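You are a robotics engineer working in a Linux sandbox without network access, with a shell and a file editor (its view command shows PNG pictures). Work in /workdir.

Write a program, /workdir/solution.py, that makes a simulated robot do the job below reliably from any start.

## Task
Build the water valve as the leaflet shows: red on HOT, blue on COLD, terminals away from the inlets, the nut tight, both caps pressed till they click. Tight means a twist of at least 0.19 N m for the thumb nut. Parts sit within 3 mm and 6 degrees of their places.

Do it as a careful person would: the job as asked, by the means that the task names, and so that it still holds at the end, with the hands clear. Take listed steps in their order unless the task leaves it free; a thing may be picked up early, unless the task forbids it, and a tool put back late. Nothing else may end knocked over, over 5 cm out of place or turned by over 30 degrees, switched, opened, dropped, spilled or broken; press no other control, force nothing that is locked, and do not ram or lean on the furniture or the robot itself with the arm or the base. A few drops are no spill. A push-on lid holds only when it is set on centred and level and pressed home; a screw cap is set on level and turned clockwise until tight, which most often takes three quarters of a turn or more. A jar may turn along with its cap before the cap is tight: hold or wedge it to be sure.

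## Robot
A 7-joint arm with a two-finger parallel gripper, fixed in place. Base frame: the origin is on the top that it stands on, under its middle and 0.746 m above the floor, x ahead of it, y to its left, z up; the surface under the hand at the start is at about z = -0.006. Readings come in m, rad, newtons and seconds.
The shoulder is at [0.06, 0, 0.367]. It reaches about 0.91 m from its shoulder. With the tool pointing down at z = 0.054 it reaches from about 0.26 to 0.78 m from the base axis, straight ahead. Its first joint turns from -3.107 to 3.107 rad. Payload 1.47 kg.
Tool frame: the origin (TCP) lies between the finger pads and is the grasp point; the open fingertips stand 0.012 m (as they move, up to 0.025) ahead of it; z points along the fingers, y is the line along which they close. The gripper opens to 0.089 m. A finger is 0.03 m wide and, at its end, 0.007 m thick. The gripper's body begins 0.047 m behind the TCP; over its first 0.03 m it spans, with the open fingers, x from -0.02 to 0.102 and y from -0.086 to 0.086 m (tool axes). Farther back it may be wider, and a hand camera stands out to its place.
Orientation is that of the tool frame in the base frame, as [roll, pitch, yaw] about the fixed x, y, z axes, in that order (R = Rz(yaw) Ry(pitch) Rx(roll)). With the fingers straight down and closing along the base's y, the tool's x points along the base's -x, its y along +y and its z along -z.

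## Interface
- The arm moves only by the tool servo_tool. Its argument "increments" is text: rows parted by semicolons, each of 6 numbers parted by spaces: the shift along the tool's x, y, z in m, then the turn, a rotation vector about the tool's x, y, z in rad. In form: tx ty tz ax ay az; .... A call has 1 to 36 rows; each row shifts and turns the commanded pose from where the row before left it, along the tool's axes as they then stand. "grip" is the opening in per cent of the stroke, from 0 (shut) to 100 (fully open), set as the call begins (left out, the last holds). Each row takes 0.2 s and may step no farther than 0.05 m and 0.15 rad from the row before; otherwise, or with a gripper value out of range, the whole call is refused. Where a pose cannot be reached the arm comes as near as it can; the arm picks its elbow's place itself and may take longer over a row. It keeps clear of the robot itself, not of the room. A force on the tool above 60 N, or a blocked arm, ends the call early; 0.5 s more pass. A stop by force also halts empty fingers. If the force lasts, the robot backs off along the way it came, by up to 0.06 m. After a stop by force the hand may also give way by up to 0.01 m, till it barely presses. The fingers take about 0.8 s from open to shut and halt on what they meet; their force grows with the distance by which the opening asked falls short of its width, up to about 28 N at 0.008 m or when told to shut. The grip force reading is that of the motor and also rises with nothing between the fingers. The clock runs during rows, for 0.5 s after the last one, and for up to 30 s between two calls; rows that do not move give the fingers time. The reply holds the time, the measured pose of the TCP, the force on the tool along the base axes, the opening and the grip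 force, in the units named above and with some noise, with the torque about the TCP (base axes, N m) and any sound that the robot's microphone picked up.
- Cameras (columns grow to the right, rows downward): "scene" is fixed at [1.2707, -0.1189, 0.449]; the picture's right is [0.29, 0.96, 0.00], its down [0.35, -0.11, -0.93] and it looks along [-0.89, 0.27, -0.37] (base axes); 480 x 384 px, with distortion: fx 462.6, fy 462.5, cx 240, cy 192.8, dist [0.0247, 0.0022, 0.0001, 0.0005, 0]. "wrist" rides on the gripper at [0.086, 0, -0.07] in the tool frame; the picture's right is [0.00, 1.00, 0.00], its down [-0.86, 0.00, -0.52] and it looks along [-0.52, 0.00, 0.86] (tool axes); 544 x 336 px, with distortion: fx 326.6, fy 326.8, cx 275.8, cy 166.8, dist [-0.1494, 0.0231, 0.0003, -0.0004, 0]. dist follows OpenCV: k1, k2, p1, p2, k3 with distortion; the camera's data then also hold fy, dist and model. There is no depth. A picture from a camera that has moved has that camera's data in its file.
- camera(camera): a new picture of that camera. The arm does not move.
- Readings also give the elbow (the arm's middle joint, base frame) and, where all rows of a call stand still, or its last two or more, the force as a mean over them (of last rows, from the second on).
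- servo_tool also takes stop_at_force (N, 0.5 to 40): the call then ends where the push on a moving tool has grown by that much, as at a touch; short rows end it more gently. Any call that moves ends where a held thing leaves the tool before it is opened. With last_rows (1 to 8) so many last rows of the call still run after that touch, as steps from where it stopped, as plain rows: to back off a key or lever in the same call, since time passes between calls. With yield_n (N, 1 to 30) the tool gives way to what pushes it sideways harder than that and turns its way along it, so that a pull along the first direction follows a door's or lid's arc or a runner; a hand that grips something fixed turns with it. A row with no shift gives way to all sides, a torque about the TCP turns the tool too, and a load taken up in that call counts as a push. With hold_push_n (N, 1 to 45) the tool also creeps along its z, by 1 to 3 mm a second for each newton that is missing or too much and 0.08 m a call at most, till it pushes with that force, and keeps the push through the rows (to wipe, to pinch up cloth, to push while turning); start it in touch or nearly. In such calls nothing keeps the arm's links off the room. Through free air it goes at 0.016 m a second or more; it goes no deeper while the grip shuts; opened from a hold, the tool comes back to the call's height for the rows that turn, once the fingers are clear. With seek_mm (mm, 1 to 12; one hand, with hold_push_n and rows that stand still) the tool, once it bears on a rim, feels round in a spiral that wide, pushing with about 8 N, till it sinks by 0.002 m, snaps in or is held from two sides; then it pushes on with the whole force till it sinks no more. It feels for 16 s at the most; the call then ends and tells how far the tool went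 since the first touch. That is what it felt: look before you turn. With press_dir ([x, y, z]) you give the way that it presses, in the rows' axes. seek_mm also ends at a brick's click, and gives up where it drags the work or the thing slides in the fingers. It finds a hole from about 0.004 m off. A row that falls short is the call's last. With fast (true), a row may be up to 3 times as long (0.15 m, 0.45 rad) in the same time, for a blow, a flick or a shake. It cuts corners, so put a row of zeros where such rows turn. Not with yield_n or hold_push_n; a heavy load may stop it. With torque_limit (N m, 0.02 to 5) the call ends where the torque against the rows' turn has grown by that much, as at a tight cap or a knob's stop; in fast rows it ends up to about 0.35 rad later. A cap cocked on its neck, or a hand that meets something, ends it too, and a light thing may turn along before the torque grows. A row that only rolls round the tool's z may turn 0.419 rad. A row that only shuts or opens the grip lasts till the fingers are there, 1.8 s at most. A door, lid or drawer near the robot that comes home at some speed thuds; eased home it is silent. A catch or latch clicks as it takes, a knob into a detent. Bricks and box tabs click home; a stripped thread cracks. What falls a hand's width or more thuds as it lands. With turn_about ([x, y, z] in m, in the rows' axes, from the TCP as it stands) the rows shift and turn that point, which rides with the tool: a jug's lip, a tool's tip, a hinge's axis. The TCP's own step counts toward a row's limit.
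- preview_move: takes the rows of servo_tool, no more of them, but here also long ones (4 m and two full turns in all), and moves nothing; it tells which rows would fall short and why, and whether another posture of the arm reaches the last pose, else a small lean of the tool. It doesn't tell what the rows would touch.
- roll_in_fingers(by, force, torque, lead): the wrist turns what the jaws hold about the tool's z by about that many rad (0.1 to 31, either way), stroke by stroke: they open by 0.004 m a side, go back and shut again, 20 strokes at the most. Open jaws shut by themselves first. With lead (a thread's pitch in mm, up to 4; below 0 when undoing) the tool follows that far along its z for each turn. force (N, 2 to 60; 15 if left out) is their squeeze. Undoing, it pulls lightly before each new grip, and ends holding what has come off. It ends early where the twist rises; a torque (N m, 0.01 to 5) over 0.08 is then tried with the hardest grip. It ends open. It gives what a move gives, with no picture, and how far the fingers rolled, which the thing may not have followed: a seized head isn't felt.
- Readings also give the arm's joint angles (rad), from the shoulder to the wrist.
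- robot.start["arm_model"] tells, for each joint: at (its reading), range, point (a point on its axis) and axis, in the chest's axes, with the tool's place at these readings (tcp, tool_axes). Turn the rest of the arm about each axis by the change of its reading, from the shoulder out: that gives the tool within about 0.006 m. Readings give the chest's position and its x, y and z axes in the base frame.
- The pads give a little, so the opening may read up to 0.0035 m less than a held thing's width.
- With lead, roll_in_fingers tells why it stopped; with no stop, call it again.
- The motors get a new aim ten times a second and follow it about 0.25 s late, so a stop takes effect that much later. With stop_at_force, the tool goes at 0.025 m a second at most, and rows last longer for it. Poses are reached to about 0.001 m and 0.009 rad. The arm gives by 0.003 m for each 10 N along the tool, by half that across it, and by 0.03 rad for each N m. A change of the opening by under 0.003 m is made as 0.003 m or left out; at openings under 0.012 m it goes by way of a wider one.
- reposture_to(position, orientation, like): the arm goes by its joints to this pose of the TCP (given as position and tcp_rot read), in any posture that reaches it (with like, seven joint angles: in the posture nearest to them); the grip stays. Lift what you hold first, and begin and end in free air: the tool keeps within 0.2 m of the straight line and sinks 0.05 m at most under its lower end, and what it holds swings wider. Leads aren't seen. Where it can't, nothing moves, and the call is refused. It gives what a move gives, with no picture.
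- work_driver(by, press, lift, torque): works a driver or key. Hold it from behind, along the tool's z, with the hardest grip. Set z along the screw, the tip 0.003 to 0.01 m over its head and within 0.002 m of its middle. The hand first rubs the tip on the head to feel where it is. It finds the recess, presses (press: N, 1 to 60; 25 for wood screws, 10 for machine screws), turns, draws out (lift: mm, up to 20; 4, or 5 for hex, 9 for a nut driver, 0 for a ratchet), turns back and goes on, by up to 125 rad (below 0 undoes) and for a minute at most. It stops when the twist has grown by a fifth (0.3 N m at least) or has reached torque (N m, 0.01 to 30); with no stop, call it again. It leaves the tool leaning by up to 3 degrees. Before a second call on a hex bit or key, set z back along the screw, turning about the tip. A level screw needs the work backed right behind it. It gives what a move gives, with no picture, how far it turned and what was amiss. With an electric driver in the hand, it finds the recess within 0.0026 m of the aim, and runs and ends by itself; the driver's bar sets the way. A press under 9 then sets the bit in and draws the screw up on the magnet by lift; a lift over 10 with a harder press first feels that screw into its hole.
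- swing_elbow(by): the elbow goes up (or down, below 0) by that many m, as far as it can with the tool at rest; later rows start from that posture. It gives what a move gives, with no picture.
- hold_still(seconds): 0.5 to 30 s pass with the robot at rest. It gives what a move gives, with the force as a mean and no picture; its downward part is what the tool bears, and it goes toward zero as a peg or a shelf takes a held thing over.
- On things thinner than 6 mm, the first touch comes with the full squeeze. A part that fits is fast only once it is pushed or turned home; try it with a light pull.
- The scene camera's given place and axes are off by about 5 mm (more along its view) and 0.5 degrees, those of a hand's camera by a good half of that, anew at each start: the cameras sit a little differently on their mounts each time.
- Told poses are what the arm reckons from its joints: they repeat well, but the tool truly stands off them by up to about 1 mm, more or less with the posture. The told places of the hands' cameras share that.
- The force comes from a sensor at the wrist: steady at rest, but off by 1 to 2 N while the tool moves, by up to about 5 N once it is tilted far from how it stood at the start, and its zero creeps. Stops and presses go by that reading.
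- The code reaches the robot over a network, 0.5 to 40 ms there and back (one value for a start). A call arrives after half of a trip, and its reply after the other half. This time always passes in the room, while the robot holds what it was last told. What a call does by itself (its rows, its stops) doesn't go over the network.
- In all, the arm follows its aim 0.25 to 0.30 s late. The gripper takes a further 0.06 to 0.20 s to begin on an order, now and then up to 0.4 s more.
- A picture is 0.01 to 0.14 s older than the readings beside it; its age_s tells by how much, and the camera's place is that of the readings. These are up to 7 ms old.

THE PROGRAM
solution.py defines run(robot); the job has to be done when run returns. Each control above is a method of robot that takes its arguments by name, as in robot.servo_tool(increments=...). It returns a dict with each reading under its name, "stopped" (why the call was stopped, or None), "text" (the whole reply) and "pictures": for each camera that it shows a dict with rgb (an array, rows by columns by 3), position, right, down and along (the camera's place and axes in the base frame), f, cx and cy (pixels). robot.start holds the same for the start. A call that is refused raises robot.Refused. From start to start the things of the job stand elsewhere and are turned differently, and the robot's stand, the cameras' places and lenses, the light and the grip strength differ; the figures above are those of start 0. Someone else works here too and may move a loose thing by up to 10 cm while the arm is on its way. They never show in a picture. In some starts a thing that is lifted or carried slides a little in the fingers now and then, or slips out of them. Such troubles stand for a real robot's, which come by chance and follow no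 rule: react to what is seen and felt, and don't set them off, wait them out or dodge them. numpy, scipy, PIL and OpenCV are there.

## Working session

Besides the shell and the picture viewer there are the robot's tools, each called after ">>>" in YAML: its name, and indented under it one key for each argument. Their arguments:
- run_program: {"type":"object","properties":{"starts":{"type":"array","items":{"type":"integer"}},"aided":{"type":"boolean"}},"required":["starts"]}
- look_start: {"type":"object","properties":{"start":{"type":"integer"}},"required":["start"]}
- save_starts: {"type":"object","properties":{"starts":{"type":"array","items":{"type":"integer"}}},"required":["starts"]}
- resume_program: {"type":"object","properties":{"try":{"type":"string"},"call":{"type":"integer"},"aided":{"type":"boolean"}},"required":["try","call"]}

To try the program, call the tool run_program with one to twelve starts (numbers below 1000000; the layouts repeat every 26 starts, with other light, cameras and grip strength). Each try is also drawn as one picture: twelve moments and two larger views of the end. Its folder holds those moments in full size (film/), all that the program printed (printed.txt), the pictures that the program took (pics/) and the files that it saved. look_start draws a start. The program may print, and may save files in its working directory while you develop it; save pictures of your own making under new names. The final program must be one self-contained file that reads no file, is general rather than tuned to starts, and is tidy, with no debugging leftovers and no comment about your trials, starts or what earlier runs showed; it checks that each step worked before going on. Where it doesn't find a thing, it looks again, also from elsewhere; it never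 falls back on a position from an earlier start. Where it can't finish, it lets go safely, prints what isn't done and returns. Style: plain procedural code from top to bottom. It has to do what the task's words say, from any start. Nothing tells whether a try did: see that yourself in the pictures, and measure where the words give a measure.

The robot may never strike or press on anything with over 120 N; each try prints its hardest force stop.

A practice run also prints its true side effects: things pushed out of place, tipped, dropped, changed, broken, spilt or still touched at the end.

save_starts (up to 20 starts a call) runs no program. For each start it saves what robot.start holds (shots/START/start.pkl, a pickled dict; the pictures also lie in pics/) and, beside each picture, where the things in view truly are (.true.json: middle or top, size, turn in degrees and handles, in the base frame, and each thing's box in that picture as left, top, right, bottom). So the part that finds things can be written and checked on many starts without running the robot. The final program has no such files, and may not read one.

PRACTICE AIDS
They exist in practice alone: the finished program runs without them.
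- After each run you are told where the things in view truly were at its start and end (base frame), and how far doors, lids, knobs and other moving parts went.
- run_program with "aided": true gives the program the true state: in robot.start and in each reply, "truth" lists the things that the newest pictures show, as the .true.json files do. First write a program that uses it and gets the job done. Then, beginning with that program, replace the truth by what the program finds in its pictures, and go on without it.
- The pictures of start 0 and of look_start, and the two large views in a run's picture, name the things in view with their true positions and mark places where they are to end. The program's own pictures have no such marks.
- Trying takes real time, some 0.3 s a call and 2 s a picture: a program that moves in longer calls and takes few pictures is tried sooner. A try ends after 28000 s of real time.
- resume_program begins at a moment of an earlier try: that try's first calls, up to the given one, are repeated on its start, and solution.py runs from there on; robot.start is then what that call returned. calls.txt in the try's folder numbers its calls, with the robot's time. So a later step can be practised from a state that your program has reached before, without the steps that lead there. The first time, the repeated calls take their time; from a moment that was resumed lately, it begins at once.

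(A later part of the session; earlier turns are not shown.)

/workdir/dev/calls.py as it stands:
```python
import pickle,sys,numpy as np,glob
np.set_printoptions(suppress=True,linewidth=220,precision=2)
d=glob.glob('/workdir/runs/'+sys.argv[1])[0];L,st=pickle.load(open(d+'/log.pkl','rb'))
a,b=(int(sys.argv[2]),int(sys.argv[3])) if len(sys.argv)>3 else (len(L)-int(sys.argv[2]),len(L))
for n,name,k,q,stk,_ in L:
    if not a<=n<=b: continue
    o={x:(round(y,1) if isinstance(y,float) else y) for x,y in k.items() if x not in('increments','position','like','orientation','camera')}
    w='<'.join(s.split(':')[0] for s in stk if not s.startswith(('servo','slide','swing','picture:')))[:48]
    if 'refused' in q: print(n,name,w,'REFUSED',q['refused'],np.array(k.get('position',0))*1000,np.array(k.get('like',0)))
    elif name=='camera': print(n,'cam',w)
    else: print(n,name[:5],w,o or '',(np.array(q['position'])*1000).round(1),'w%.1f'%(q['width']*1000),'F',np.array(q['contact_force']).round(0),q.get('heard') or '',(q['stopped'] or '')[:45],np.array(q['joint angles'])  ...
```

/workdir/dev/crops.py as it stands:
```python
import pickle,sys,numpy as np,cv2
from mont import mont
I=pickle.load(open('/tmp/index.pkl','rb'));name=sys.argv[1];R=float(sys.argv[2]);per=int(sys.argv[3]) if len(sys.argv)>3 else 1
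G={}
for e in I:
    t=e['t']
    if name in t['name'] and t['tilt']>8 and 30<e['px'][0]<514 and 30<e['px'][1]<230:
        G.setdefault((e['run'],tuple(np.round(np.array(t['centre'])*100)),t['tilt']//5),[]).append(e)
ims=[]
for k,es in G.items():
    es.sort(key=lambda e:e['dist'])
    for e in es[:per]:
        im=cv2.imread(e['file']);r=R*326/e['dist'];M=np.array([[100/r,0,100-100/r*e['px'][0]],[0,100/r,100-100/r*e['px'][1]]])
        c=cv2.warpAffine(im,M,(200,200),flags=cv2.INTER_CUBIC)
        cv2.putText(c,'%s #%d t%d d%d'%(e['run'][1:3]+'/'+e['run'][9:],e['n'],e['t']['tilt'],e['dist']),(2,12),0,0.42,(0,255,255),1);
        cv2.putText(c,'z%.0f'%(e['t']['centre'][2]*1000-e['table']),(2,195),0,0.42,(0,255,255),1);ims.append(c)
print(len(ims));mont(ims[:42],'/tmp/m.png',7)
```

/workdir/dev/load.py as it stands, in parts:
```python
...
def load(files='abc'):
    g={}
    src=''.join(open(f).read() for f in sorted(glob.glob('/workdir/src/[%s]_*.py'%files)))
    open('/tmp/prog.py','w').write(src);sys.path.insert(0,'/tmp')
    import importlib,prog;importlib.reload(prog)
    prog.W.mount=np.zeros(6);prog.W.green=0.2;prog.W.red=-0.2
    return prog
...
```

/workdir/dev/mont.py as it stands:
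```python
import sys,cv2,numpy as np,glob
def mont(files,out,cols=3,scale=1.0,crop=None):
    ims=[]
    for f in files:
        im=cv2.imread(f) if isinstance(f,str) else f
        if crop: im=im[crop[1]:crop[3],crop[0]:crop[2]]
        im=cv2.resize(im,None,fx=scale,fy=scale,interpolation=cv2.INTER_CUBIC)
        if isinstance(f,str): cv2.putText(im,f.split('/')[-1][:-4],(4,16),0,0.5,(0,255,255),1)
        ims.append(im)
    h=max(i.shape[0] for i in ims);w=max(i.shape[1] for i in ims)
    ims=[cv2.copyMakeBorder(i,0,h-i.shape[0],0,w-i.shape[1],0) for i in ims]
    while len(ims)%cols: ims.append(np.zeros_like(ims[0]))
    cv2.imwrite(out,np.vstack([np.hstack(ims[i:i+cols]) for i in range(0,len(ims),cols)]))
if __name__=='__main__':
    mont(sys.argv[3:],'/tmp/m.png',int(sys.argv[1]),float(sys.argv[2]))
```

View /tmp/m.png

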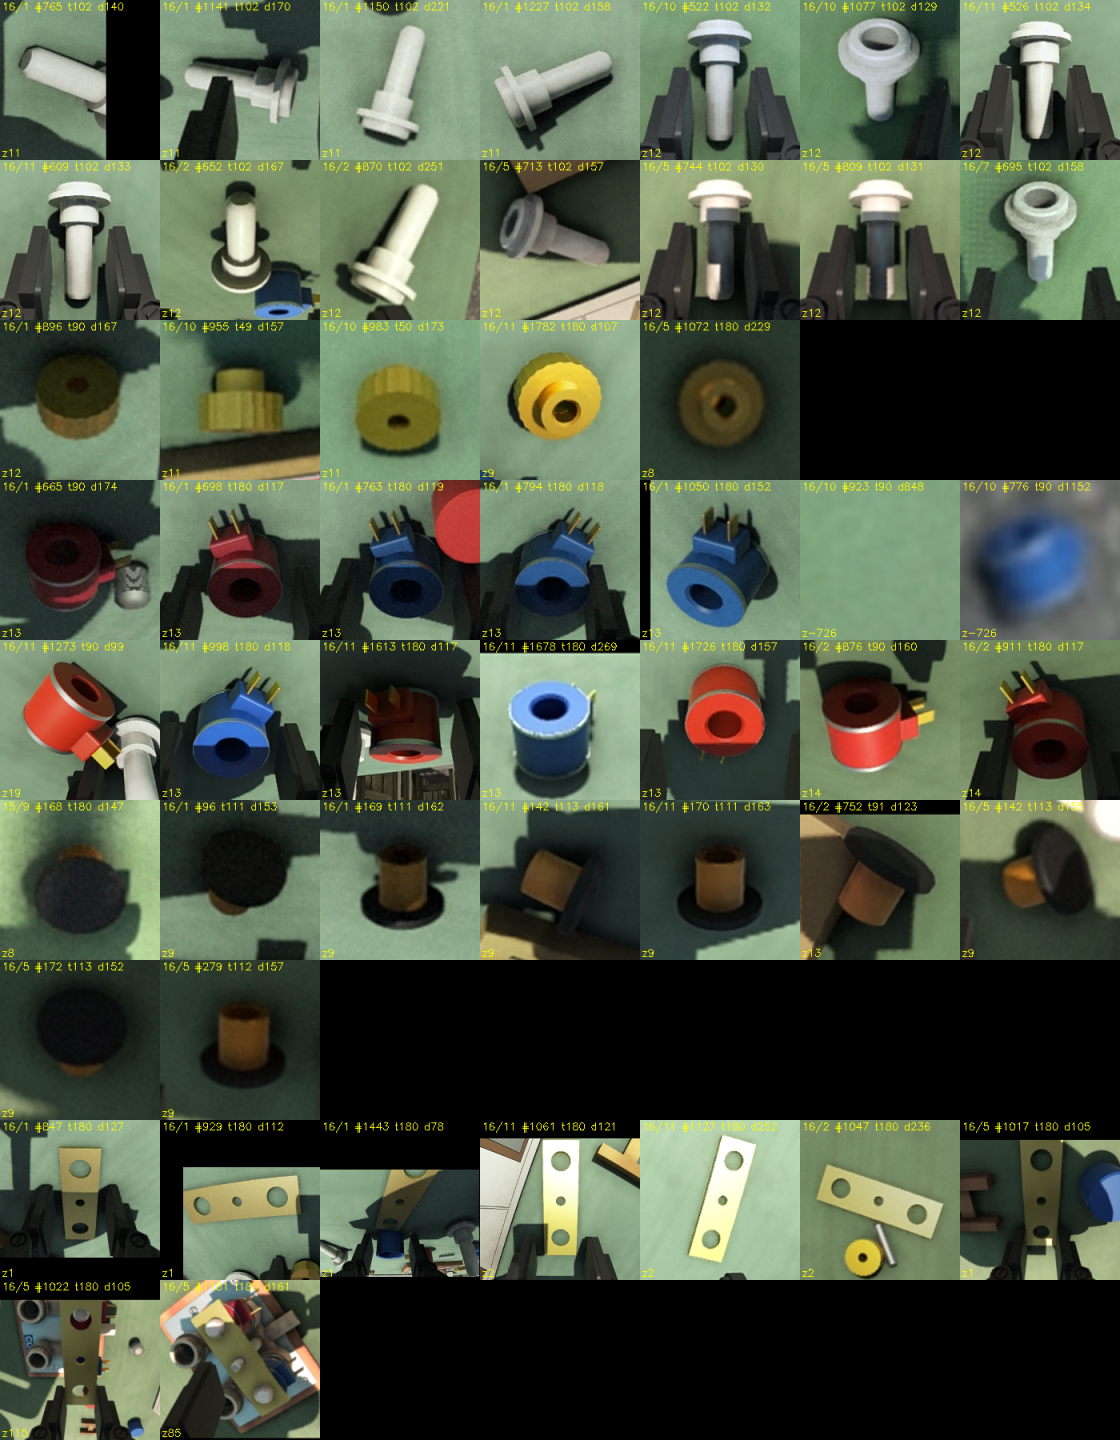

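```bash
cd /workdir/dev; python3 - <<'E'
import pickle,sys,numpy as np,cv2
from mont import mont
I=pickle.load(open('/tmp/index.pkl','rb'))
ims=[]
for run,tilt in (('016_start1',0),('016_start1',180),('016_start11',0),('016_start11',180)):
    es=[e for e in I if e['run']==run and 'solenoid' in e['t']['name'] and abs(e['t']['tilt']-tilt)<3 and 60<e['px'][0]<484 and 60<e['px'][1]<200]
    es.sort(key=lambda e:e['dist'])
    for e in es[2:22:4]:
        im=cv2.imread(e['file']);r=34*326/e['dist'];M=np.array([[120/r,0,120-120/r*e['px'][0]],[0,120/r,120-120/r*e['px'][1]]])
        c=cv2.warpAffine(im,M,(240,240),flags=cv2.INTER_CUBIC);c=(255*(c/255.)**0.7).astype(np.uint8);cv2.putText(c,'t%d'%tilt,(2,12),0,0.42,(0,255,255),1);ims.append(c)
mont(ims,'/tmp/m.png',5)
E
ls /workdir/pics /workdir/dev/*.png /workdir/dev; ls /workdir/runs | head -12
```

```text
/workdir/dev:
build.py
calls.py
crops.py
drop.py
e1.py
e2.py
e3.py
e4.py
e5.py
e6.py
ed.py
fallen.py
fitdev.py
fp.py
fv.py
geo.py
held.py
ins.py
lib0.py
load.py
mont.py
sv.py
t.py
tail.py
tf.py
tg.py
ts.py
v0.pkl

/workdir/pics:
003_start1
004_start0
005_start0
006_start0
007_start0
008_start0
009_start1
009_start14
009_start17
009_start2
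009_start20
009_start3ls: cannot access '/workdir/dev/*.png': No such file or directory
```

View /tmp/m.png

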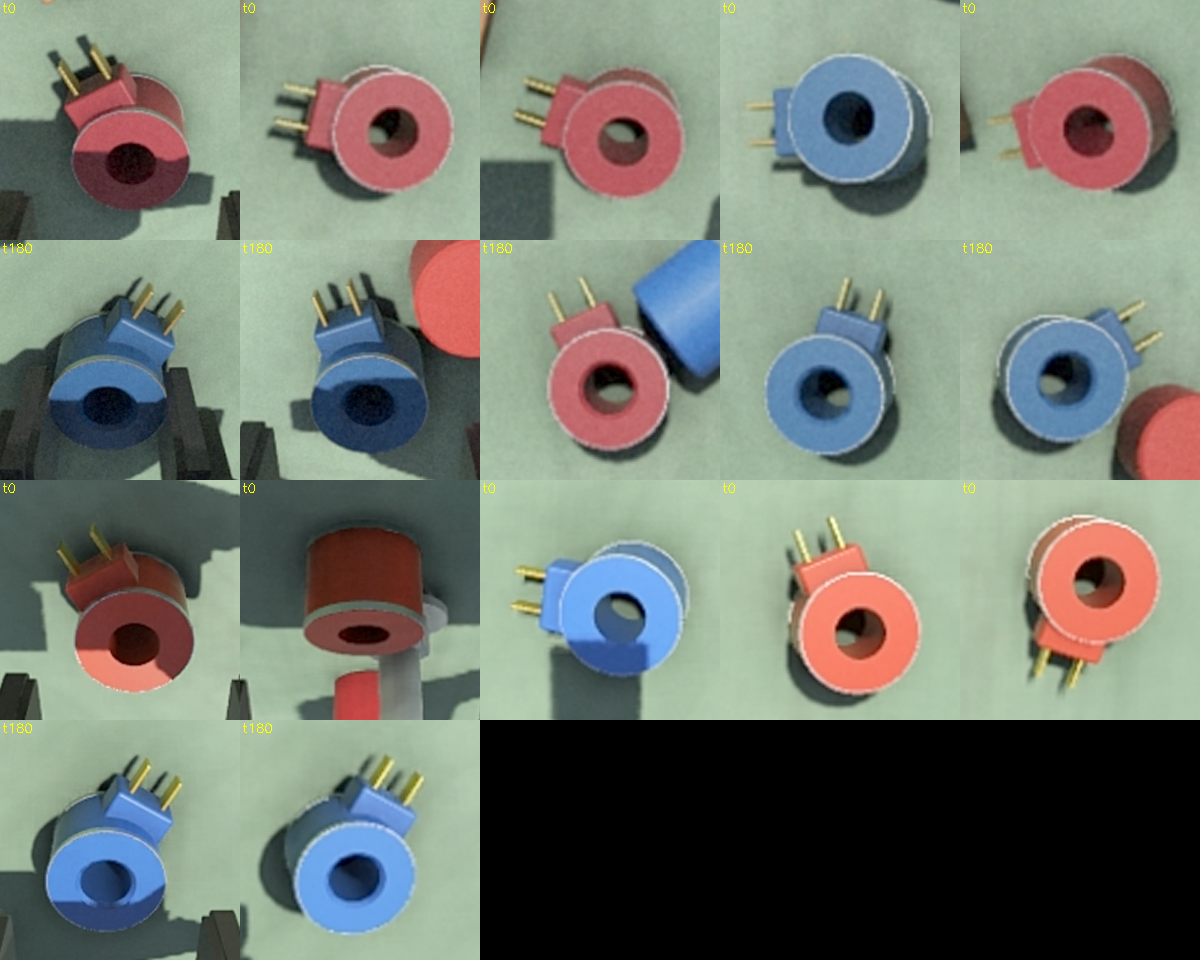

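```bash
cd /workdir/dev; python3 - <<'E'
import pickle,glob,numpy as np
np.set_printoptions(suppress=True,precision=0)
for d in sorted(glob.glob('/workdir/runs/01[456]_*')):
    try: L,st=pickle.load(open(d+'/log.pkl','rb'))
    except: continue
    for i,(n,name,k,q,stk,s) in enumerate(L):
        if 'left the tool' in (q.get('stopped') or ''):
            print(d[-12:],n,name,[x.split(':')[0] for x in stk][1:5],np.array(q['position'])*1000,q['stopped'][:150],q.get('heard'), round(q['width']*1000,1))
E
python3 calls.py 016_start2 779 785;python3 calls.py 016_start2 805 809; python3 calls.py 016_start2 910 913
```

```text
s/015_start6 114 reposture_to ['travel', 'line_up', 'fit', 'do_step'] [434.   8. 174.] the held thing left the tool; the commanded pose is now the measured one thud 0.0
s/015_start6 177 servo_tool ['slide', 'take', 'fetch', 'do_step'] [330. 189.  98.] stopped in row 7: the held thing left the tool; the commanded pose is now the measured one None 0.0
s/015_start9 143 servo_tool ['slide', 'travel', 'line_up', 'fit'] [ 424. -333.  175.] stopped in row 3: the held thing left the tool; the commanded pose is now the measured one thud 0.0
s/016_start1 82 servo_tool ['slide', 'recover', 'do_step'] [472. 262. 170.] stopped in row 1: the held thing left the tool; the commanded pose is now the measured one None 0.0
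s/016_start2 783 servo_tool ['slide', 'take', 'fetch', 'do_step'] [687. 149.  89.] stopped in row 7: the held thing left the tool; the commanded pose is now the measured one None 0.0
s/016_start2 808 servo_tool ['slide', 'set_down', 'do_step'] [699.   5.  88.] stopped in row 3: the held thing left the tool; the commanded pose is now the measured one thud 0.0
s/016_start2 912 servo_tool ['slide', 'take', 'fetch', 'do_step'] [713.  28.  87.] stopped in row 7: the held thing left the tool; the commanded pose is now the measured one None 0.0
s/016_start2 1664 servo_tool ['slide', 'travel', 'set_down', 'fetch'] [656.   8. 164.] stopped in row 3: the held thing left the tool; the commanded pose is now the measured one None 0.0
779 servo take<fetch<do_step {'stop_at_force': 2.5} [687.9 149.   29.2] w44.4 F [ 0. -0. -0.]   
780 cam still_there<take<fetch<do_step
781 servo set_fingers<take<fetch<do_step {'grip': 0.0} [688.1 149.   29.6] w31.8 F [ 0.  0. -0.]   
782 cam take<fetch<do_step
783 servo take<fetch<do_step  [687.  149.4  89.1] w0.0 F [ 0.  0. -0.]  stopped in row 7: the held thing left the too 
784 servo recover<do_step  [686.3 149.2 109. ] w0.0 F [ 0.  0. -0.]   
785 servo travel<picture_from<locate<fetch<do_step  [686.6 148.8 165.2] w0.0 F [ 0.  0. -1.]   
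805 servo take<fetch<do_step  [676.1 185.8  89.5] w31.8 F [ 0.  0. -1.]   
806 servo travel<set_down<do_step  [675.6 185.6 165.6] w31.8 F [ 0.  0. -1.]   
807 repos travel<set_down<do_step  [700.4   5.5 165.5] w31.8 F [ 0.  0. -0.]   
808 servo set_down<do_step  [699.2   4.9  88.4] w0.0 F [ 0.  0. -0.] thud stopped in row 3: the held thing left the too 
809 servo recover<do_step  [699.1   4.7 108. ] w0.0 F [ 0.  0. -0.]   
910 servo set_fingers<take<fetch<do_step {'grip': 0.0} [713.1  28.4  27.6] w31.8 F [0. 0. 0.]   
911 cam take<fetch<do_step
912 servo take<fetch<do_step  [713.   28.4  86.9] w0.0 F [0. 0. 0.]  stopped in row 7: the held thing left the too 
913 servo recover<do_step  [712.6  28.4 107.2] w0.0 F [1. 0. 0.]   
```

```bash
cd /workdir; f(){ grep -v -E "^#[0-9]+   (there|line up|in|top|roll|press|seek|held)" runs/016_start$1/dev.txt | sed -E 's/array|np.float64//g; s/  +/ /g' | awk -v a=$2 -v b=$3 '{n=substr($1,2)+0; if(n>=a&&n<=b)print}' | cut -c1-${4:-170}; }; for s in 2 5 7 10 11; do echo "== $s"; grep -E "FAILED|SETBACK|DROP" runs/016_start$s/dev.txt | awk '{printf "%s; ", substr($0,1,34)}'; echo; done; f 7 60 330
```

```text
== 2
#88 DROP diaphragm; #155 DROP diaphragm; #179 SETBACK it is no longer where; #350 FAILED diaphragm it was not f; #376 DROP plunger; #449 DROP plunger; #606 FAILED plunger it was not fou; #632 DROP guide tube; #723 DROP guide tube; #783 SETBACK0 it slipped out of th; #808 SETBACK it slipped out of the; #859 SETBACK the fingers met somet; #912 SETBACK it slipped out of the; #977 DROP blue solenoid; #1042 DROP yoke plate; #1107 DROP thumb nut; #1160 DROP inlet screen; #1223 DROP inlet screen; #1254 SETBACK the fingers shut to ; #1270 SETBACK it is no longer wher; #1409 SETBACK it is no longer wher; #1435 SETBACK it is no longer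 wher; #1464 SETBACK it is no longer wher; #1494 SETBACK the fingers shut to ; #1495 FAILED inlet screen often; #1550 DROP red cap; #1610 SETBACK the fingers shut to ; #1664 SETBACK it slipped out of th; #1895 FAILED red cap it could not ; #1921 DROP blue cap; 
== 5
#84 DROP diaphragm; #253 DROP diaphragm; #379 DROP plunger; #438 SETBACK0 it is no longer wher; #520 SETBACK it is no longer where; #611 DROP guide tube; #780 DROP guide tube; #867 SETBACK0 it is no longer wher; #939 DROP blue solenoid; #997 DROP yoke plate; #1057 DROP thumb nut; #1077 FAILED thumb nut the fingers; #1103 DROP inlet screen; #1166 DROP inlet screen; #1253 DROP red cap; #1431 DROP blue cap; 
== 7
#84 DROP diaphragm; #140 DROP diaphragm; #172 SETBACK the fingers met somet; #194 SETBACK the fingers met somet; #216 SETBACK the fingers met somet; #238 SETBACK the fingers met somet; #260 SETBACK the fingers met somet; #352 DROP plunger; #555 FAILED plunger it was not fou; #581 DROP guide tube; #614 SETBACK the fingers shut to 0; #638 SETBACK the fingers shut to 0; #660 SETBACK the fingers shut to 0; #682 SETBACK the fingers shut to 0; #794 DROP guide tube; #864 DROP red solenoid; #929 DROP blue solenoid; #1073 DROP yoke plate; #1099 SETBACK it is no longer wher; #1259 FAILED yoke plate it was not; #1315 DROP thumb nut; #1398 DROP inlet screen; #1459 DROP inlet screen; #1488 SETBACK it is no longer wher; #1509 SETBACK the fingers shut to ; #1548 SETBACK it is no longer wher; #1584 SETBACK it is no longer wher; #1600 SETBACK it is no longer wher; #1619 SETBACK it is no longer wher; #1620 FAILED inlet screen often; #1675 DROP red cap; #1736 SETBACK the fingers shut to ; #1758 SETBACK the fingers shut to ; #1780 SETBACK the fingers shut to ; #1802 SETBACK the fingers shut to ; #1820 SETBACK the fingers met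 some; #1839 SETBACK the fingers met some; #1840 FAILED red cap often; #1866 DROP blue cap; #1928 SETBACK the fingers shut to ; #1946 SETBACK the fingers met some; #1965 SETBACK the fingers met some; #1983 SETBACK the fingers met some; #2002 SETBACK the fingers met some; #2047 SETBACK the fingers met some; #2048 FAILED blue cap often; 
== 10
#84 DROP diaphragm; #138 DROP diaphragm; #205 DROP plunger; #406 FAILED plunger it was not fou; #432 DROP guide tube; #495 DROP guide tube; #618 DROP red solenoid; #710 FAILED red solenoid it was no; #766 DROP blue solenoid; #850 FAILED blue solenoid it was n; #876 DROP yoke plate; #929 DROP thumb nut; #1050 DROP inlet screen; #1115 DROP inlet screen; #1178 SETBACK the fingers shut to ; #1199 SETBACK the fingers shut to ; #1240 SETBACK the fingers shut to ; #1259 SETBACK it is no longer wher; #1294 SETBACK the fingers shut to ; #1320 SETBACK the fingers shut to ; #1321 FAILED inlet screen often; #1345 DROP red cap; #1555 DROP blue cap; 
== 11
#84 DROP diaphragm; #209 DROP diaphragm; #280 DROP plunger; #481 FAILED plunger it was not fou; #507 DROP guide tube; #590 DROP guide tube; #705 DROP red solenoid; #825 SETBACK the fingers met somet; #938 FAILED red solenoid it was no; #969 DROP blue solenoid; #1034 DROP yoke plate; #1063 SETBACK the fingers shut to ; #1119 DROP thumb nut; #1127 FAILED thumb nut the fingers; #1153 DROP inlet screen; #1216 DROP inlet screen; #1253 SETBACK it is no longer wher; #1273 SETBACK it is no longer wher; #1309 SETBACK it is no longer wher; #1338 SETBACK it is no longer wher; #1498 FAILED inlet screen it was n; #1554 DROP red cap; #1679 SETBACK the fingers met some; #1763 DROP blue cap; 
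#69 locate diaphragm [362. 77.] 0.77 [(([362.2, 76.8, -5.3]), (1.0), 0.83, 0.33), (([364.5, 81.1, 11.7]), (-1.0), 0.34, -0.49)]
#69 grasp 0.5 polar [306.83 3.39 28.13 -0.08 0. ] grip [ 5. -0. 33.29] yaw -2.97 [13.15 26.15] None 0
#84 DROP diaphragm
#94 locate diaphragm [386. 49.] 1.0 [(([394. , 54.6, -5.3]), (1.0), 0.83, 0.34), (([395.7, 52.7, 11.7]), (-1.0), 0.37, -0.46)]
#94 grasp 0.5 polar [333.42 3.3 28.13 0.01 0. ] grip [ 5. 0. 33.29] yaw -2.97 [13.15 26.15] None 0
#116 DONE diaphragm
#125 locate diaphragm [126. 273.] 0.63 [(([126.7, 272.6, -5.3]), (1.0), 0.8, 0.33), (([124.9, 280.1, 7. ]), (-0.4), 0.36, -0.44)]
#125 grasp 0.5 polar [285.53 4.47 27.87 0.06 0. ] grip [-5. -0. 33.29] yaw -1.75 [13.15 26.15] None 1
#140 DROP diaphragm
#150 locate diaphragm [138. 321.] 1.0 []
#163 locate diaphragm [164. 376.] 0.82 [(([164. , 375.3, -5.3]), (1.0), 0.82, 0.34), (([161.2, 376.9, 11.7]), (-1.0), 0.36, -0.47)]
#163 grasp 1.2 polar [386.48 4.45 27.52 2.18 0. ] grip [-5. 0. 33.29] yaw 0.35 [13.15 26.15] None 16
#172 SETBACK the fingers met something on the way down
#185 locate diaphragm [164. 375.] 0.76 [(([163.8, 375.3, -5.3]), (1.0), 0.82, 0.33), (([167.6, 377.3, 11.7]), (-1.0), 0.34, -0.48)]
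#185 grasp 3.4 polar [381.19 4.45 27.74 2.7 0. ] grip [-9. -0. 33.29] yaw 0.87 [13.15 26.15] None 18
#194 SETBACK the fingers met something on the way down
#207 locate diaphragm [164. 375.] 0.7 [(([163.7, 375.5, -5.3]), (1.0), 0.81, 0.32), (([165.9, 377. , 11.7]), (-1.0), 0.37, -0.44)]
#207 grasp 4.2 polar [386.71 4.45 28.19 2.18 0. ] grip [-5. 0. 33.29] yaw 0.35 [13.15 26.15] None 12
#216 SETBACK the fingers met something on the way down
#229 locate diaphragm [164. 376.] 0.63 [(([163.9, 375.4, -5.3]), (1.0), 0.83, 0.35), (([161.2, 376.8, 11.7]), (-1.0), 0.34, -0.49)]
#229 grasp 6.4 polar [381.22 4.45 27.43 2.7 0. ] grip [-9. -0. 33.29] yaw 0.87 [13.15 26.15] None 16
#238 SETBACK the fingers met something on the way down
#251 locate diaphragm [164. 375.] 0.59 [(([163.9, 375.2, -5.3]), (1.0), 0.81, 0.33), (([167.2, 375.5, 11.7]), (-1.0), 0.35, -0.46)]
#251 grasp 7.2 polar [386.36 4.45 27.27 2.18 0. ] grip [-5. 0. 33.29] yaw 0.35 [13.15 26.15] None 9
#260 SETBACK the fingers met something on the way down
#273 locate diaphragm [164. 375.] 0.51 [(([163.7, 375.3, -5.3]), (1.0), 0.81, 0.35), (([161.1, 377.1, 11.7]), (-1.0), 0.34, -0.47)]
#273 grasp 8.4 polar [388.33 4.45 27.06 1.83 0.15] grip [ 1.27 0. 33.2 ] yaw -0.0 [13.2 26.2] 0.15 8
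#285 set down [535. -70. -5.] [480.13 3. 25.75 0. 0.15]
#305 locate diaphragm [531. -69.] 1.0 [(([530.5, -68.9, -5.3]), (1.0), 0.82, 0.31), (([531.8, -70.8, 11.7]), (-1.0), 0.37, -0.45)]
#305 grasp 0.5 polar [480.56 3. 28.38 -0.03 0. ] grip [-5. 0. 33.29] yaw 2.97 [13.15 26.15] None 22
#328 DONE diaphragm
```

```bash
cd /workdir/dev; python3 calls.py 016_start7 166 173; python3 calls.py 016_start7 192 194; python3 calls.py 016_start7 608 614;  python3 calls.py 016_start7 1732 1736; python3 calls.py 016_start7 1817 1820; python3 calls.py 016_start7 1926 1928; python3 calls.py 016_start7 1944 1946
cat > pm.py <<'E'
import pickle,sys,cv2,numpy as np
from mont import mont
I=pickle.load(open('/tmp/index.pkl','rb'));F={(e['run'],e['n']):e['file'] for e in I}
ims=[]
for a in sys.argv[3:]:
    r,n=a.split(':');r=r.replace('/','_start');n=max(k[1] for k in F if k[0]==r and k[1]<=int(n))
    im=cv2.imread(F[r,n]);im=(255*(im/255.)**0.75).astype(np.uint8);cv2.putText(im,a,(4,20),0,0.7,(0,255,255),2);ims.append(im)
mont(ims,'/tmp/m.png',int(sys.argv[1]),float(sys.argv[2]))
E
python3 pm.py 4 0.62 016/7:163 016/7:172 016/7:603 016/7:614 016/7:1726 016/7:1736 016/7:1820 016/7:1928 016/7:1946 016/7:1099 016/2:179 016/11:825
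```

```text
166 repos travel<take<fetch<do_step<do_step  [201.2 340.7 345.1] w88.8 F [-1. -0. -0.]   
167 repos travel<take<fetch<do_step<do_step  [159.4 374.  345.1] w88.8 F [-0.  0.  0.]   
168 repos travel<take<fetch<do_step<do_step  [159.3 374.  170.2] w88.8 F [-1.  0. -0.]   
169 servo take<fetch<do_step<do_step {'grip': 29.4} [159.6 374.1  94.6] w25.5 F [-0.  0. -0.]   
170 servo take<fetch<do_step<do_step {'stop_at_force': 5} [159.4 373.9  53.7] w25.5 F [-0.  0.  0.]   
171 cam still_there<take<fetch<do_step<do_step
172 servo take<fetch<do_step<do_step {'stop_at_force': 4} [159.  372.6  48.6] w25.5 F [-0. -0.  0.]  stopped in row 3: the force on the tool chang 
173 servo recover<do_step<do_step  [159.2 373.2  95.2] w25.5 F [-0. -0. -0.]   
192 servo take<fetch<do_step<do_step {'stop_at_force': 5} [157.8 368.8  53.5] w26.0 F [-1. -0. -0.]   
193 cam still_there<take<fetch<do_step<do_step
194 servo take<fetch<do_step<do_step {'stop_at_force': 4} [157.7 368.3  49.6] w26.0 F [-0. -0. -0.]  stopped in row 3: the force on the tool chang 
608 servo take<fetch<do_step {'stop_at_force': 5} [290.6   0.6 169.6] w45.1 F [-1. -1. -0.]   
609 cam still_there<take<fetch<do_step
610 servo take<fetch<do_step {'stop_at_force': 4} [297.    6.2 118.9] w45.1 F [-1. -1. -0.]   
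611 servo take<fetch<do_step {'stop_at_force': 2.5} [300.4   8.6  94.4] w45.1 F [-1. -1. -1.]   
612 cam still_there<take<fetch<do_step
613 servo set_fingers<take<fetch<do_step {'grip': 0.0} [300.4   8.6  94.3] w0.0 F [-1. -1. -1.]   
614 servo set_fingers<take<fetch<do_step {'grip': 50.6} [300.4   8.6  94.3] w45.6 F [-1. -1. -1.]   
1732 servo take<fetch<do_step {'stop_at_force': 4} [546.8  -4.   24.5] w44.5 F [ 0. -1. -1.]   
1733 servo take<fetch<do_step {'stop_at_force': 2.5} [549.3  -4.   22.7] w44.5 F [ 0. -1. -1.]   
1734 cam still_there<take<fetch<do_step
1735 servo set_fingers<take<fetch<do_step {'grip': 0.0} [550.   -4.3  22.7] w38.9 F [ 0. -1. -1.]   
1736 servo set_fingers<take<fetch<do_step {'grip': 52.7} [550.1  -4.2  22.7] w47.3 F [ 0. -1. -1.]   
1817 servo take<fetch<do_step {'grip': 50.6} [462.1 -12.2  94.4] w45.1 F [ 0. -2. -1.]   
1818 servo take<fetch<do_step {'stop_at_force': 5} [481.6 -13.8  82.2] w45.1 F [ 0. -2. -1.]   
1819 cam still_there<take<fetch<do_step
1820 servo take<fetch<do_step {'stop_at_force': 4} [565.5 -19.   29.6] w45.1 F [ 0. -2. -1.]  stopped in row 26: the force on the tool chan 
1926 cam still_there<take<fetch<do_step
1927 servo set_fingers<take<fetch<do_step {'grip': 0.0} [749.8  20.1  28.3] w39.2 F [-0. -2.  1.]   
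1928 servo set_fingers<take<fetch<do_step {'grip': 53.0} [749.6  20.1  27.9] w47.3 F [ 1. -2. -1.]   
1944 servo take<fetch<do_step {'stop_at_force': 5} [744.2  -4.3  78. ] w44.8 F [ 0. -1. -1.]   
1945 cam still_there<take<fetch<do_step
1946 servo take<fetch<do_step {'stop_at_force': 4} [745.3  24.8  36.5] w44.8 F [ 0. -2.  0.]  stopped in row 14: the force on the tool chan 
```

View /tmp/m.png

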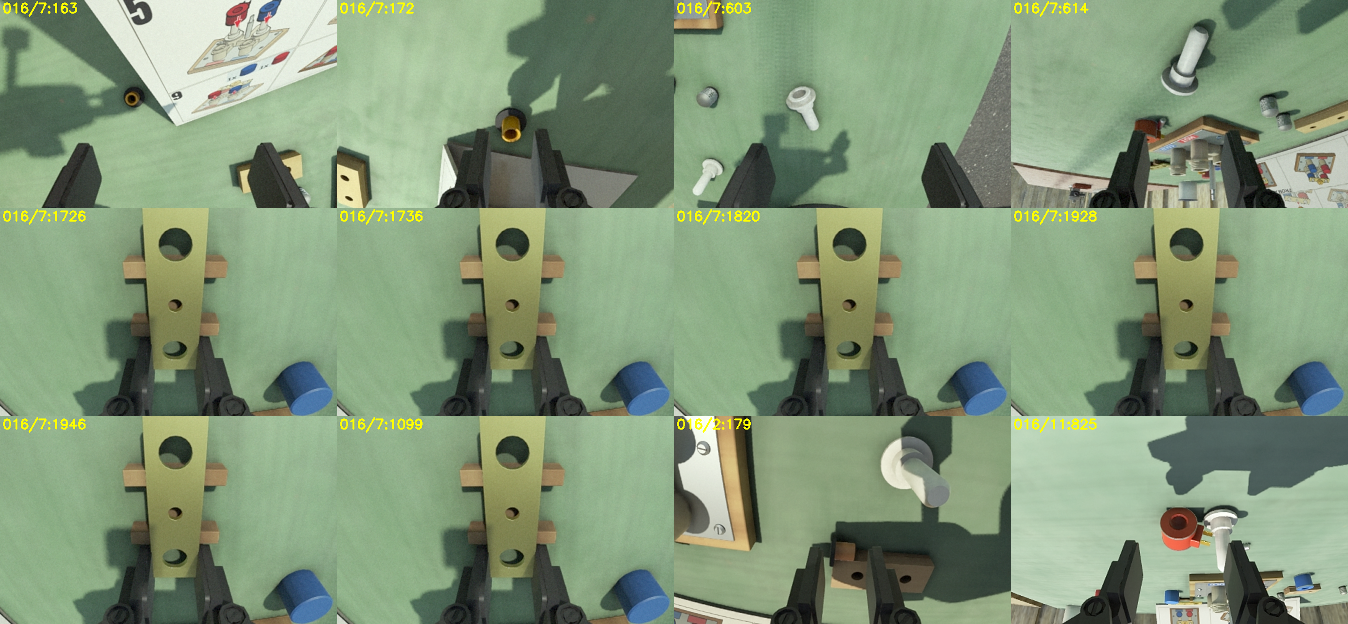

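```bash
cd /workdir/dev; python3 calls.py 016_start7 604 608 q; grep -E "^#(603|1726|1918) " ../runs/016_start7/dev.txt | sed -E 's/array|np.float64//g; s/  +/ /g' | cut -c1-200
python3 - <<'E'
import pickle
L,st=pickle.load(open('/workdir/runs/016_start7/log.pkl','rb'))
for n,name,k,q,stk,s in L:
    if n in(607,608,611): print(n,q['text'][:420].replace('\n',' | '))
    if n in (1099,1102,1103): print(n,name,str(q.get('truth'))[:200])
    if n==163: print([t for t in q['truth'] if 'leaf' in t['name']], s['leaflet'])
E
cat > pm.py <<'E'
import pickle,sys,cv2,numpy as np,glob,functools
from mont import mont
@functools.cache
def files(r):
    d='/workdir/runs/'+r;L,st=pickle.load(open(d+'/log.pkl','rb'))
    fs=sorted(glob.glob(d+'/pics/*_wrist.png'),key=lambda f:int(f.split('/')[-1].split('_')[0]));ns=[l[0] for l in L if l[1]=='camera']
    return dict(zip(ns,fs[len(fs)-len(ns):]))
if __name__=='__main__':
  ims=[]
  for a in sys.argv[3:]:
    r,n=a.split(':');F=files(r.replace('/','_start'));n=max(k for k in F if k<=int(n))
    im=cv2.imread(F[n]);im=(255*(im/255.)**0.75).astype(np.uint8);cv2.putText(im,a,(4,20),0,0.7,(0,255,255),2);ims.append(im)
  mont(ims,'/tmp/m.png',int(sys.argv[1]),float(sys.argv[2]))
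E
python3 pm.py 4 0.62 016/7:1726 016/7:1736 016/7:1820 016/7:1928 016/7:1946 016/7:1099 016/2:165 016/5:1077
```

```text
604 servo <genexpr><travel<take<fetch<do_step  [310.7  -8.1 170.1] w88.8 F [-1. -1. -0.]   [-0.23 -0.36  0.03  2.91  0.41  0.75  0.88]
605 servo <genexpr><travel<take<fetch<do_step  [292.8   0.2 169.7] w88.8 F [-1. -1. -1.]   [ 0.44 -1.22 -1.44  3.11 -1.1   0.88  2.39]
606 servo <genexpr><travel<take<fetch<do_step  [290.5   0.6 169.6] w88.8 F [-1. -1. -0.]   [ 0.37 -1.22 -1.44  3.15 -1.12  0.85  2.42]
607 servo take<fetch<do_step {'grip': 50.6} [290.6   0.6 169.6] w45.1 F [-1. -1. -0.]   [ 0.37 -1.22 -1.44  3.15 -1.13  0.85  2.42]
608 servo take<fetch<do_step {'stop_at_force': 5} [290.6   0.6 169.6] w45.1 F [-1. -1. -0.]   [ 0.37 -1.22 -1.44  3.15 -1.13  0.85  2.42]
[{'name': 'leaflet', 'centre': [0.402, 0.446, 0.128], 'size': [0.42, 0.193, 0.265], 'yaw': 5.0, 'tilt': 0, 'foot_top_z': [-0.005, 0.26]}] [[ 9.95536685e-01 -9.43753626e-02  0.00000000e+00  4.08145932e+02]
 [ 9.43753626e-02  9.95536685e-01  0.00000000e+00  3.55127302e+02]
 [ 0.00000000e+00  0.00000000e+00  1.00000000e+00 -5.30000000e+00]
 [ 0.00000000e+00  0.00000000e+00  0.00000000e+00  1.00000000e+00]]
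607 time_s: 826.7 | position: [0.2906, 0.0006, 0.1696] | tcp_rot: [-3.138, 0.457, -2.201] | contact_force: [-0.7, -1.1, -0.4] | torque: [0.18, -0.07, 0.0] | width: 0.0451 | grasp_force: 0.1 | joint angles: [0.37, -1.222, -1.436, 3.15, -1.126, 0.848, 2.416] | elbow: [-0.176, -0.1469, 0.474] | out of reach, approached as far as the arm can: row 1 (row 1: the arm would meet the robot's body; short by 0.013 m and 0.122 rad) | joints allow a tur
608 time_s: 827.5 | position: [0.2906, 0.0006, 0.1696] | tcp_rot: [-3.138, 0.457, -2.201] | contact_force: [-0.6, -1.1, -0.4] | torque: [0.18, -0.07, 0.01] | width: 0.0451 | grasp_force: 0.1 | joint angles: [0.37, -1.222, -1.436, 3.15, -1.126, 0.848, 2.416] | elbow: [-0.176, -0.1469, 0.474] | out of reach, approached as far as the arm can: row 1 (row 1: the arm would meet the robot's body; short by 0.005 m and 0.035 rad) | joints allow a tu
611 time_s: 838.9 | position: [0.3004, 0.0086, 0.0944] | tcp_rot: [-3.127, 0.53, -2.555] | contact_force: [-1.1, -0.8, -0.6] | torque: [0.13, -0.16, 0.0] | width: 0.0451 | grasp_force: 0.0 | joint angles: [0.562, -1.274, -2.224, 3.094, -2.183, 0.716, 3.065] | elbow: [-0.1633, -0.189, 0.4221] | joints allow a turn about the tool's z of: [0.0, -6.283] | chest position: [-0.0001, 0.0001, 0.3672] | chest axes: [[1.0, 0.0, 0.0], [0.0, 1.0, 0.0], [
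1099 camera []
1102 reposture_to []
1103 servo_tool []
```

View /tmp/m.png

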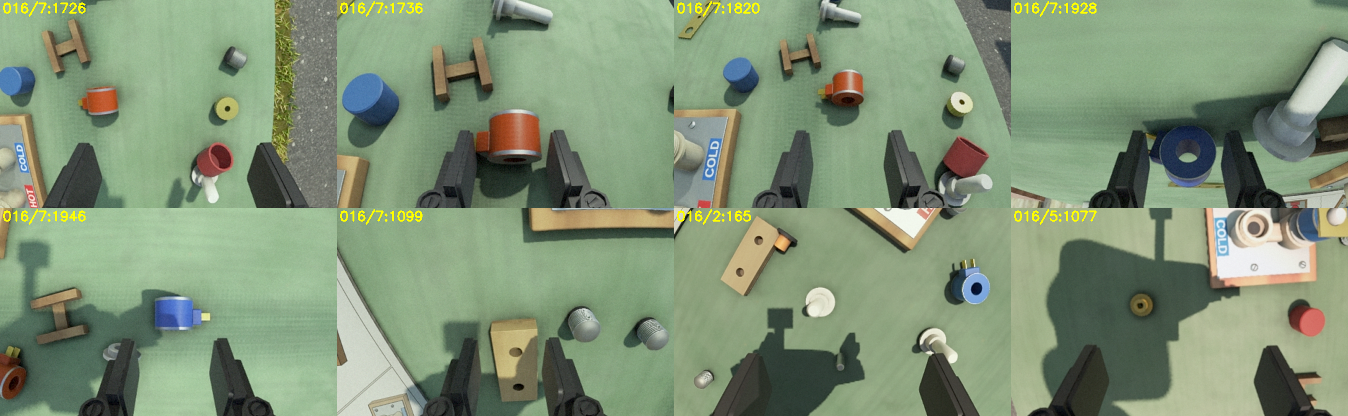

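```bash
cd /workdir/dev; grep -E "^#(59[0-9]|60[0-9]|62[0-9]|6[4-9][0-9]|70[0-9]) grasp" ../runs/016_start7/dev.txt | sed -E 's/  +/ /g'| cut -c1-150; python3 - <<'E'
import pickle,numpy as np,glob
np.set_printoptions(suppress=True,precision=3,linewidth=200)
s=pickle.load(open('/workdir/shots/0/start.pkl','rb'))
m=s['arm_model'];print(m if not isinstance(m,dict) else '\n'.join(f'{k}: {v}' for k,v in m.items()))
for d in sorted(glob.glob('/workdir/runs/01[1-6]_*')):
    try: L,st=pickle.load(open(d+'/log.pkl','rb'))
    except: continue
    for n,name,k,q,stk,s in L:
        if 'refused' in q: print(d[-12:],n,q['refused'][:90],np.array(k['position']),np.array(k['like']),stk[2])
E
sed -i "s/t\['tilt'\]>8/(t['tilt']>8 or 'up' in sys.argv)/" crops.py; python3 crops.py 'holder' 55 1 up; cp /tmp/m.png /tmp/a.png; python3 crops.py 'rest' 45 1 up; cp /tmp/m.png /tmp/b.png;python3 crops.py 'dust cap' 30 1; cp /tmp/m.png /tmp/c.png; python3 -c "
import cv2,numpy as np
im=np.vstack([cv2.imread('/tmp/%s.png'%c)[:h] for c,h in zip('abc',(200,400,400))]);cv2.imwrite('/tmp/m.png',cv2.resize(im,None,fx=.9,fy=.9,interpolation=cv2.INTER_AREA))"
```

```text
#600 grasp 8.7 polar [249.7 3.21 25.24 -2.94 0.6 ] grip [-14.43 0. 25.03] yaw -3.14 [32. 45.] -1 0
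#624 grasp 9.4 polar [222.31 3.18 25.75 -2.91 0.6 ] grip [-37.75 -0. 40.95] yaw 3.14 [13.2 26.2] -1 0
#646 grasp 11.7 polar [249.92 3.21 25.53 -2.94 0.6 ] grip [-14.43 0. 25.03] yaw 3.14 [32. 45.] -1 0
#668 grasp 12.4 polar [221.95 3.18 25.05 -2.91 0.6 ] grip [-37.75 0. 40.95] yaw 3.14 [13.2 26.2] -1 0
#690 grasp 14.1 polar [248.93 3.21 22.35 0.2 0. ] grip [26.9 0. 9.27] yaw -0.0 [19.4 32.4] 0.0 0
at: [1.15157, 0.11065, 0.11065, 1.93452, -0.01414, 1.09729, -1.87361]
range: [[-3.05433, 3.05433], [-2.02458, 2.05949], [-3.05433, 3.05433], [-0.05236, 3.15905], [-3.05433, 3.05433], [-1.65806, 3.10669], [-3.05433, 3.05433]]
point: [[0.06, 0.0, 0.0], [0.06, 0.0, 0.0], [0.0732, 0.0296, 0.2912], [0.089, 0.0793, 0.2855], [0.1916, 0.4036, 0.1982], [0.1916, 0.4036, 0.1982], [0.2143, 0.4761, 0.1012]]
axis: [[0.0, 0.0, 1.0], [-0.9134, 0.4071, 0.0], [0.045, 0.1009, 0.9939], [-0.9524, 0.3045, 0.0122], [0.2657, 0.8493, -0.4562], [-0.9545, 0.2983, -0.0004], [0.0003, -0.0003, -1.0]]
slides: [False, False, False, False, False, False, False]
tcp: [0.2143, 0.4761, -0.0486]
tool_axes: [[-1.0, 0.0002, -0.0003], [0.0002, 1.0, -0.0003], [0.0003, -0.0003, -1.0]]
/016_start10 1109 it found no way there; nothing moved [0.524 0.117 0.168] [-0.074  0.535  0.     2.644  0.    -0.853 -0.812] do_step:1227
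/016_start10 1139 it found no way there; nothing moved [0.4   0.032 0.168] [ 0.095  0.672  0.     3.074  0.    -1.604 -0.   ] set_down:1048
/016_start10 1282 it found no way there; nothing moved [0.377 0.059 0.168] [ 0.224  0.273  0.     3.197  0.    -1.127  0.071] take:983
/016_start10 1308 it found no way there; nothing moved [0.377 0.061 0.168] [ 0.264  0.271  0.     3.196  0.    -1.121  0.133] take:983
/016_start10 1401 it found no way there; nothing moved [0.61  0.102 0.168] [ 0.332  0.9    0.     1.181  0.     1.564 -0.637] set_down:1048
/016_start11 274 it found no way there; nothing moved [0.445 0.086 0.169] [ 0.414  0.258  0.     2.977  0.    -0.848  0.444] do_step:1227
/016_start11 963 it found no way there; nothing moved [0.314 0.235 0.169] [ 0.944  0.618  0.     3.07   0.    -1.51   0.337] do_step:1227
s/016_start2 82 it found no way there; nothing moved [0.383 0.175 0.165] [ 0.186  0.366  0.     3.028  0.    -1.02  -0.637] do_step:1227
s/016_start2 645 it found no way there; nothing moved [0.339 0.096 0.165] [ 0.777 -0.239  0.     3.152  0.    -0.05  -2.003] take:983
s/016_start2 660 it found no way there; nothing moved [ 0.48  -0.02   0.165] [-0.048  0.574  0.     2.88   0.    -1.312 -0.   ] set_down:1048
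s/016_start2 1727 it found no way there; nothing moved [0.62  0.004 0.165] [-0.236  0.609  0.     1.776  0.     0.92   1.327] set_down:1048
s/016_start2 1761 it found no way there; nothing moved [0.62  0.004 0.165] [-0.236  0.609  0.     1.776  0.     0.92   1.327] set_down:1048
s/016_start2 1885 it found no way there; nothing moved [0.62  0.004 0.165] [-0.236  0.609  0.     1.776  0.     0.92   1.327] set_down:1048
s/016_start5 208 it found no way there; nothing moved [0.5   0.155 0.174] [ 0.339  0.53   0.     2.765  0.    -1.153 -0.   ] set_down:1048
s/016_start5 463 it found no way there; nothing moved [0.495 0.155 0.174] [ 0.342  0.529  0.     2.779  0.    -1.166 -0.   ] set_down:1048
s/016_start5 545 it found no way there; nothing moved [0.505 0.16  0.174] [ 0.345  0.533  0.     2.746  0.    -1.137 -0.   ] set_down:1048
s/016_start5 933 it found no way there; nothing moved [ 0.399 -0.12   0.174] [-0.53   0.488  0.     3.063  0.    -1.331 -0.347] do_step:1227
s/016_start5 1051 it found no way there; nothing moved [0.472 0.043 0.174] [ 0.044  0.037  0.     2.859  0.    -0.297 -0.195] do_step:1227
s/016_start5 1287 it found no way there; nothing moved [0.52  0.13  0.174] [ 0.275  0.535  0.     2.73   0.    -1.123 -0.   ] set_down:1048
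s/016_start5 1425 it found no way there; nothing moved [ 0.339 -0.294  0.174] [-0.48   0.297  0.     2.907  0.    -0.756  0.783] do_step:1227
s/016_start5 1495 it found no way there; nothing moved [0.545 0.045 0.174] [-0.186  0.4    0.     2.09   0.     0.838  1.292] set_down:1048
s/016_start7 602 it found no way there; nothing moved [0.273 0.006 0.17 ] [-0.37  -0.714  0.     3.541  0.    -0.188  2.504] take:983
s/016_start7 626 it found no way there; nothing moved [ 0.247 -0.001  0.17 ] [-0.632 -6.239  0.     3.541  0.     5.438  2.241] take:983
s/016_start7 648 it found no way there; nothing moved [0.274 0.006 0.17 ] [-0.367 -0.722  0.     3.541  0.    -0.182  2.508] take:983
s/016_start7 670 it found no way there; nothing moved [ 0.246 -0.001  0.17 ] [-0.64  -6.206  0.     3.541  0.     5.409  2.233] take:983
s/016_start7 731 it found no way there; nothing moved [ 0.535 -0.07   0.17 ] [-0.146  0.721  0.     1.47   0.     1.551 -0.   ] set_down:1048
s/016_start7 858 it found no way there; nothing moved [0.457 0.044 0.17 ] [-0.259  0.328  0.     2.909  0.    -0.768 -0.856] do_step:1227
10
14
16
```

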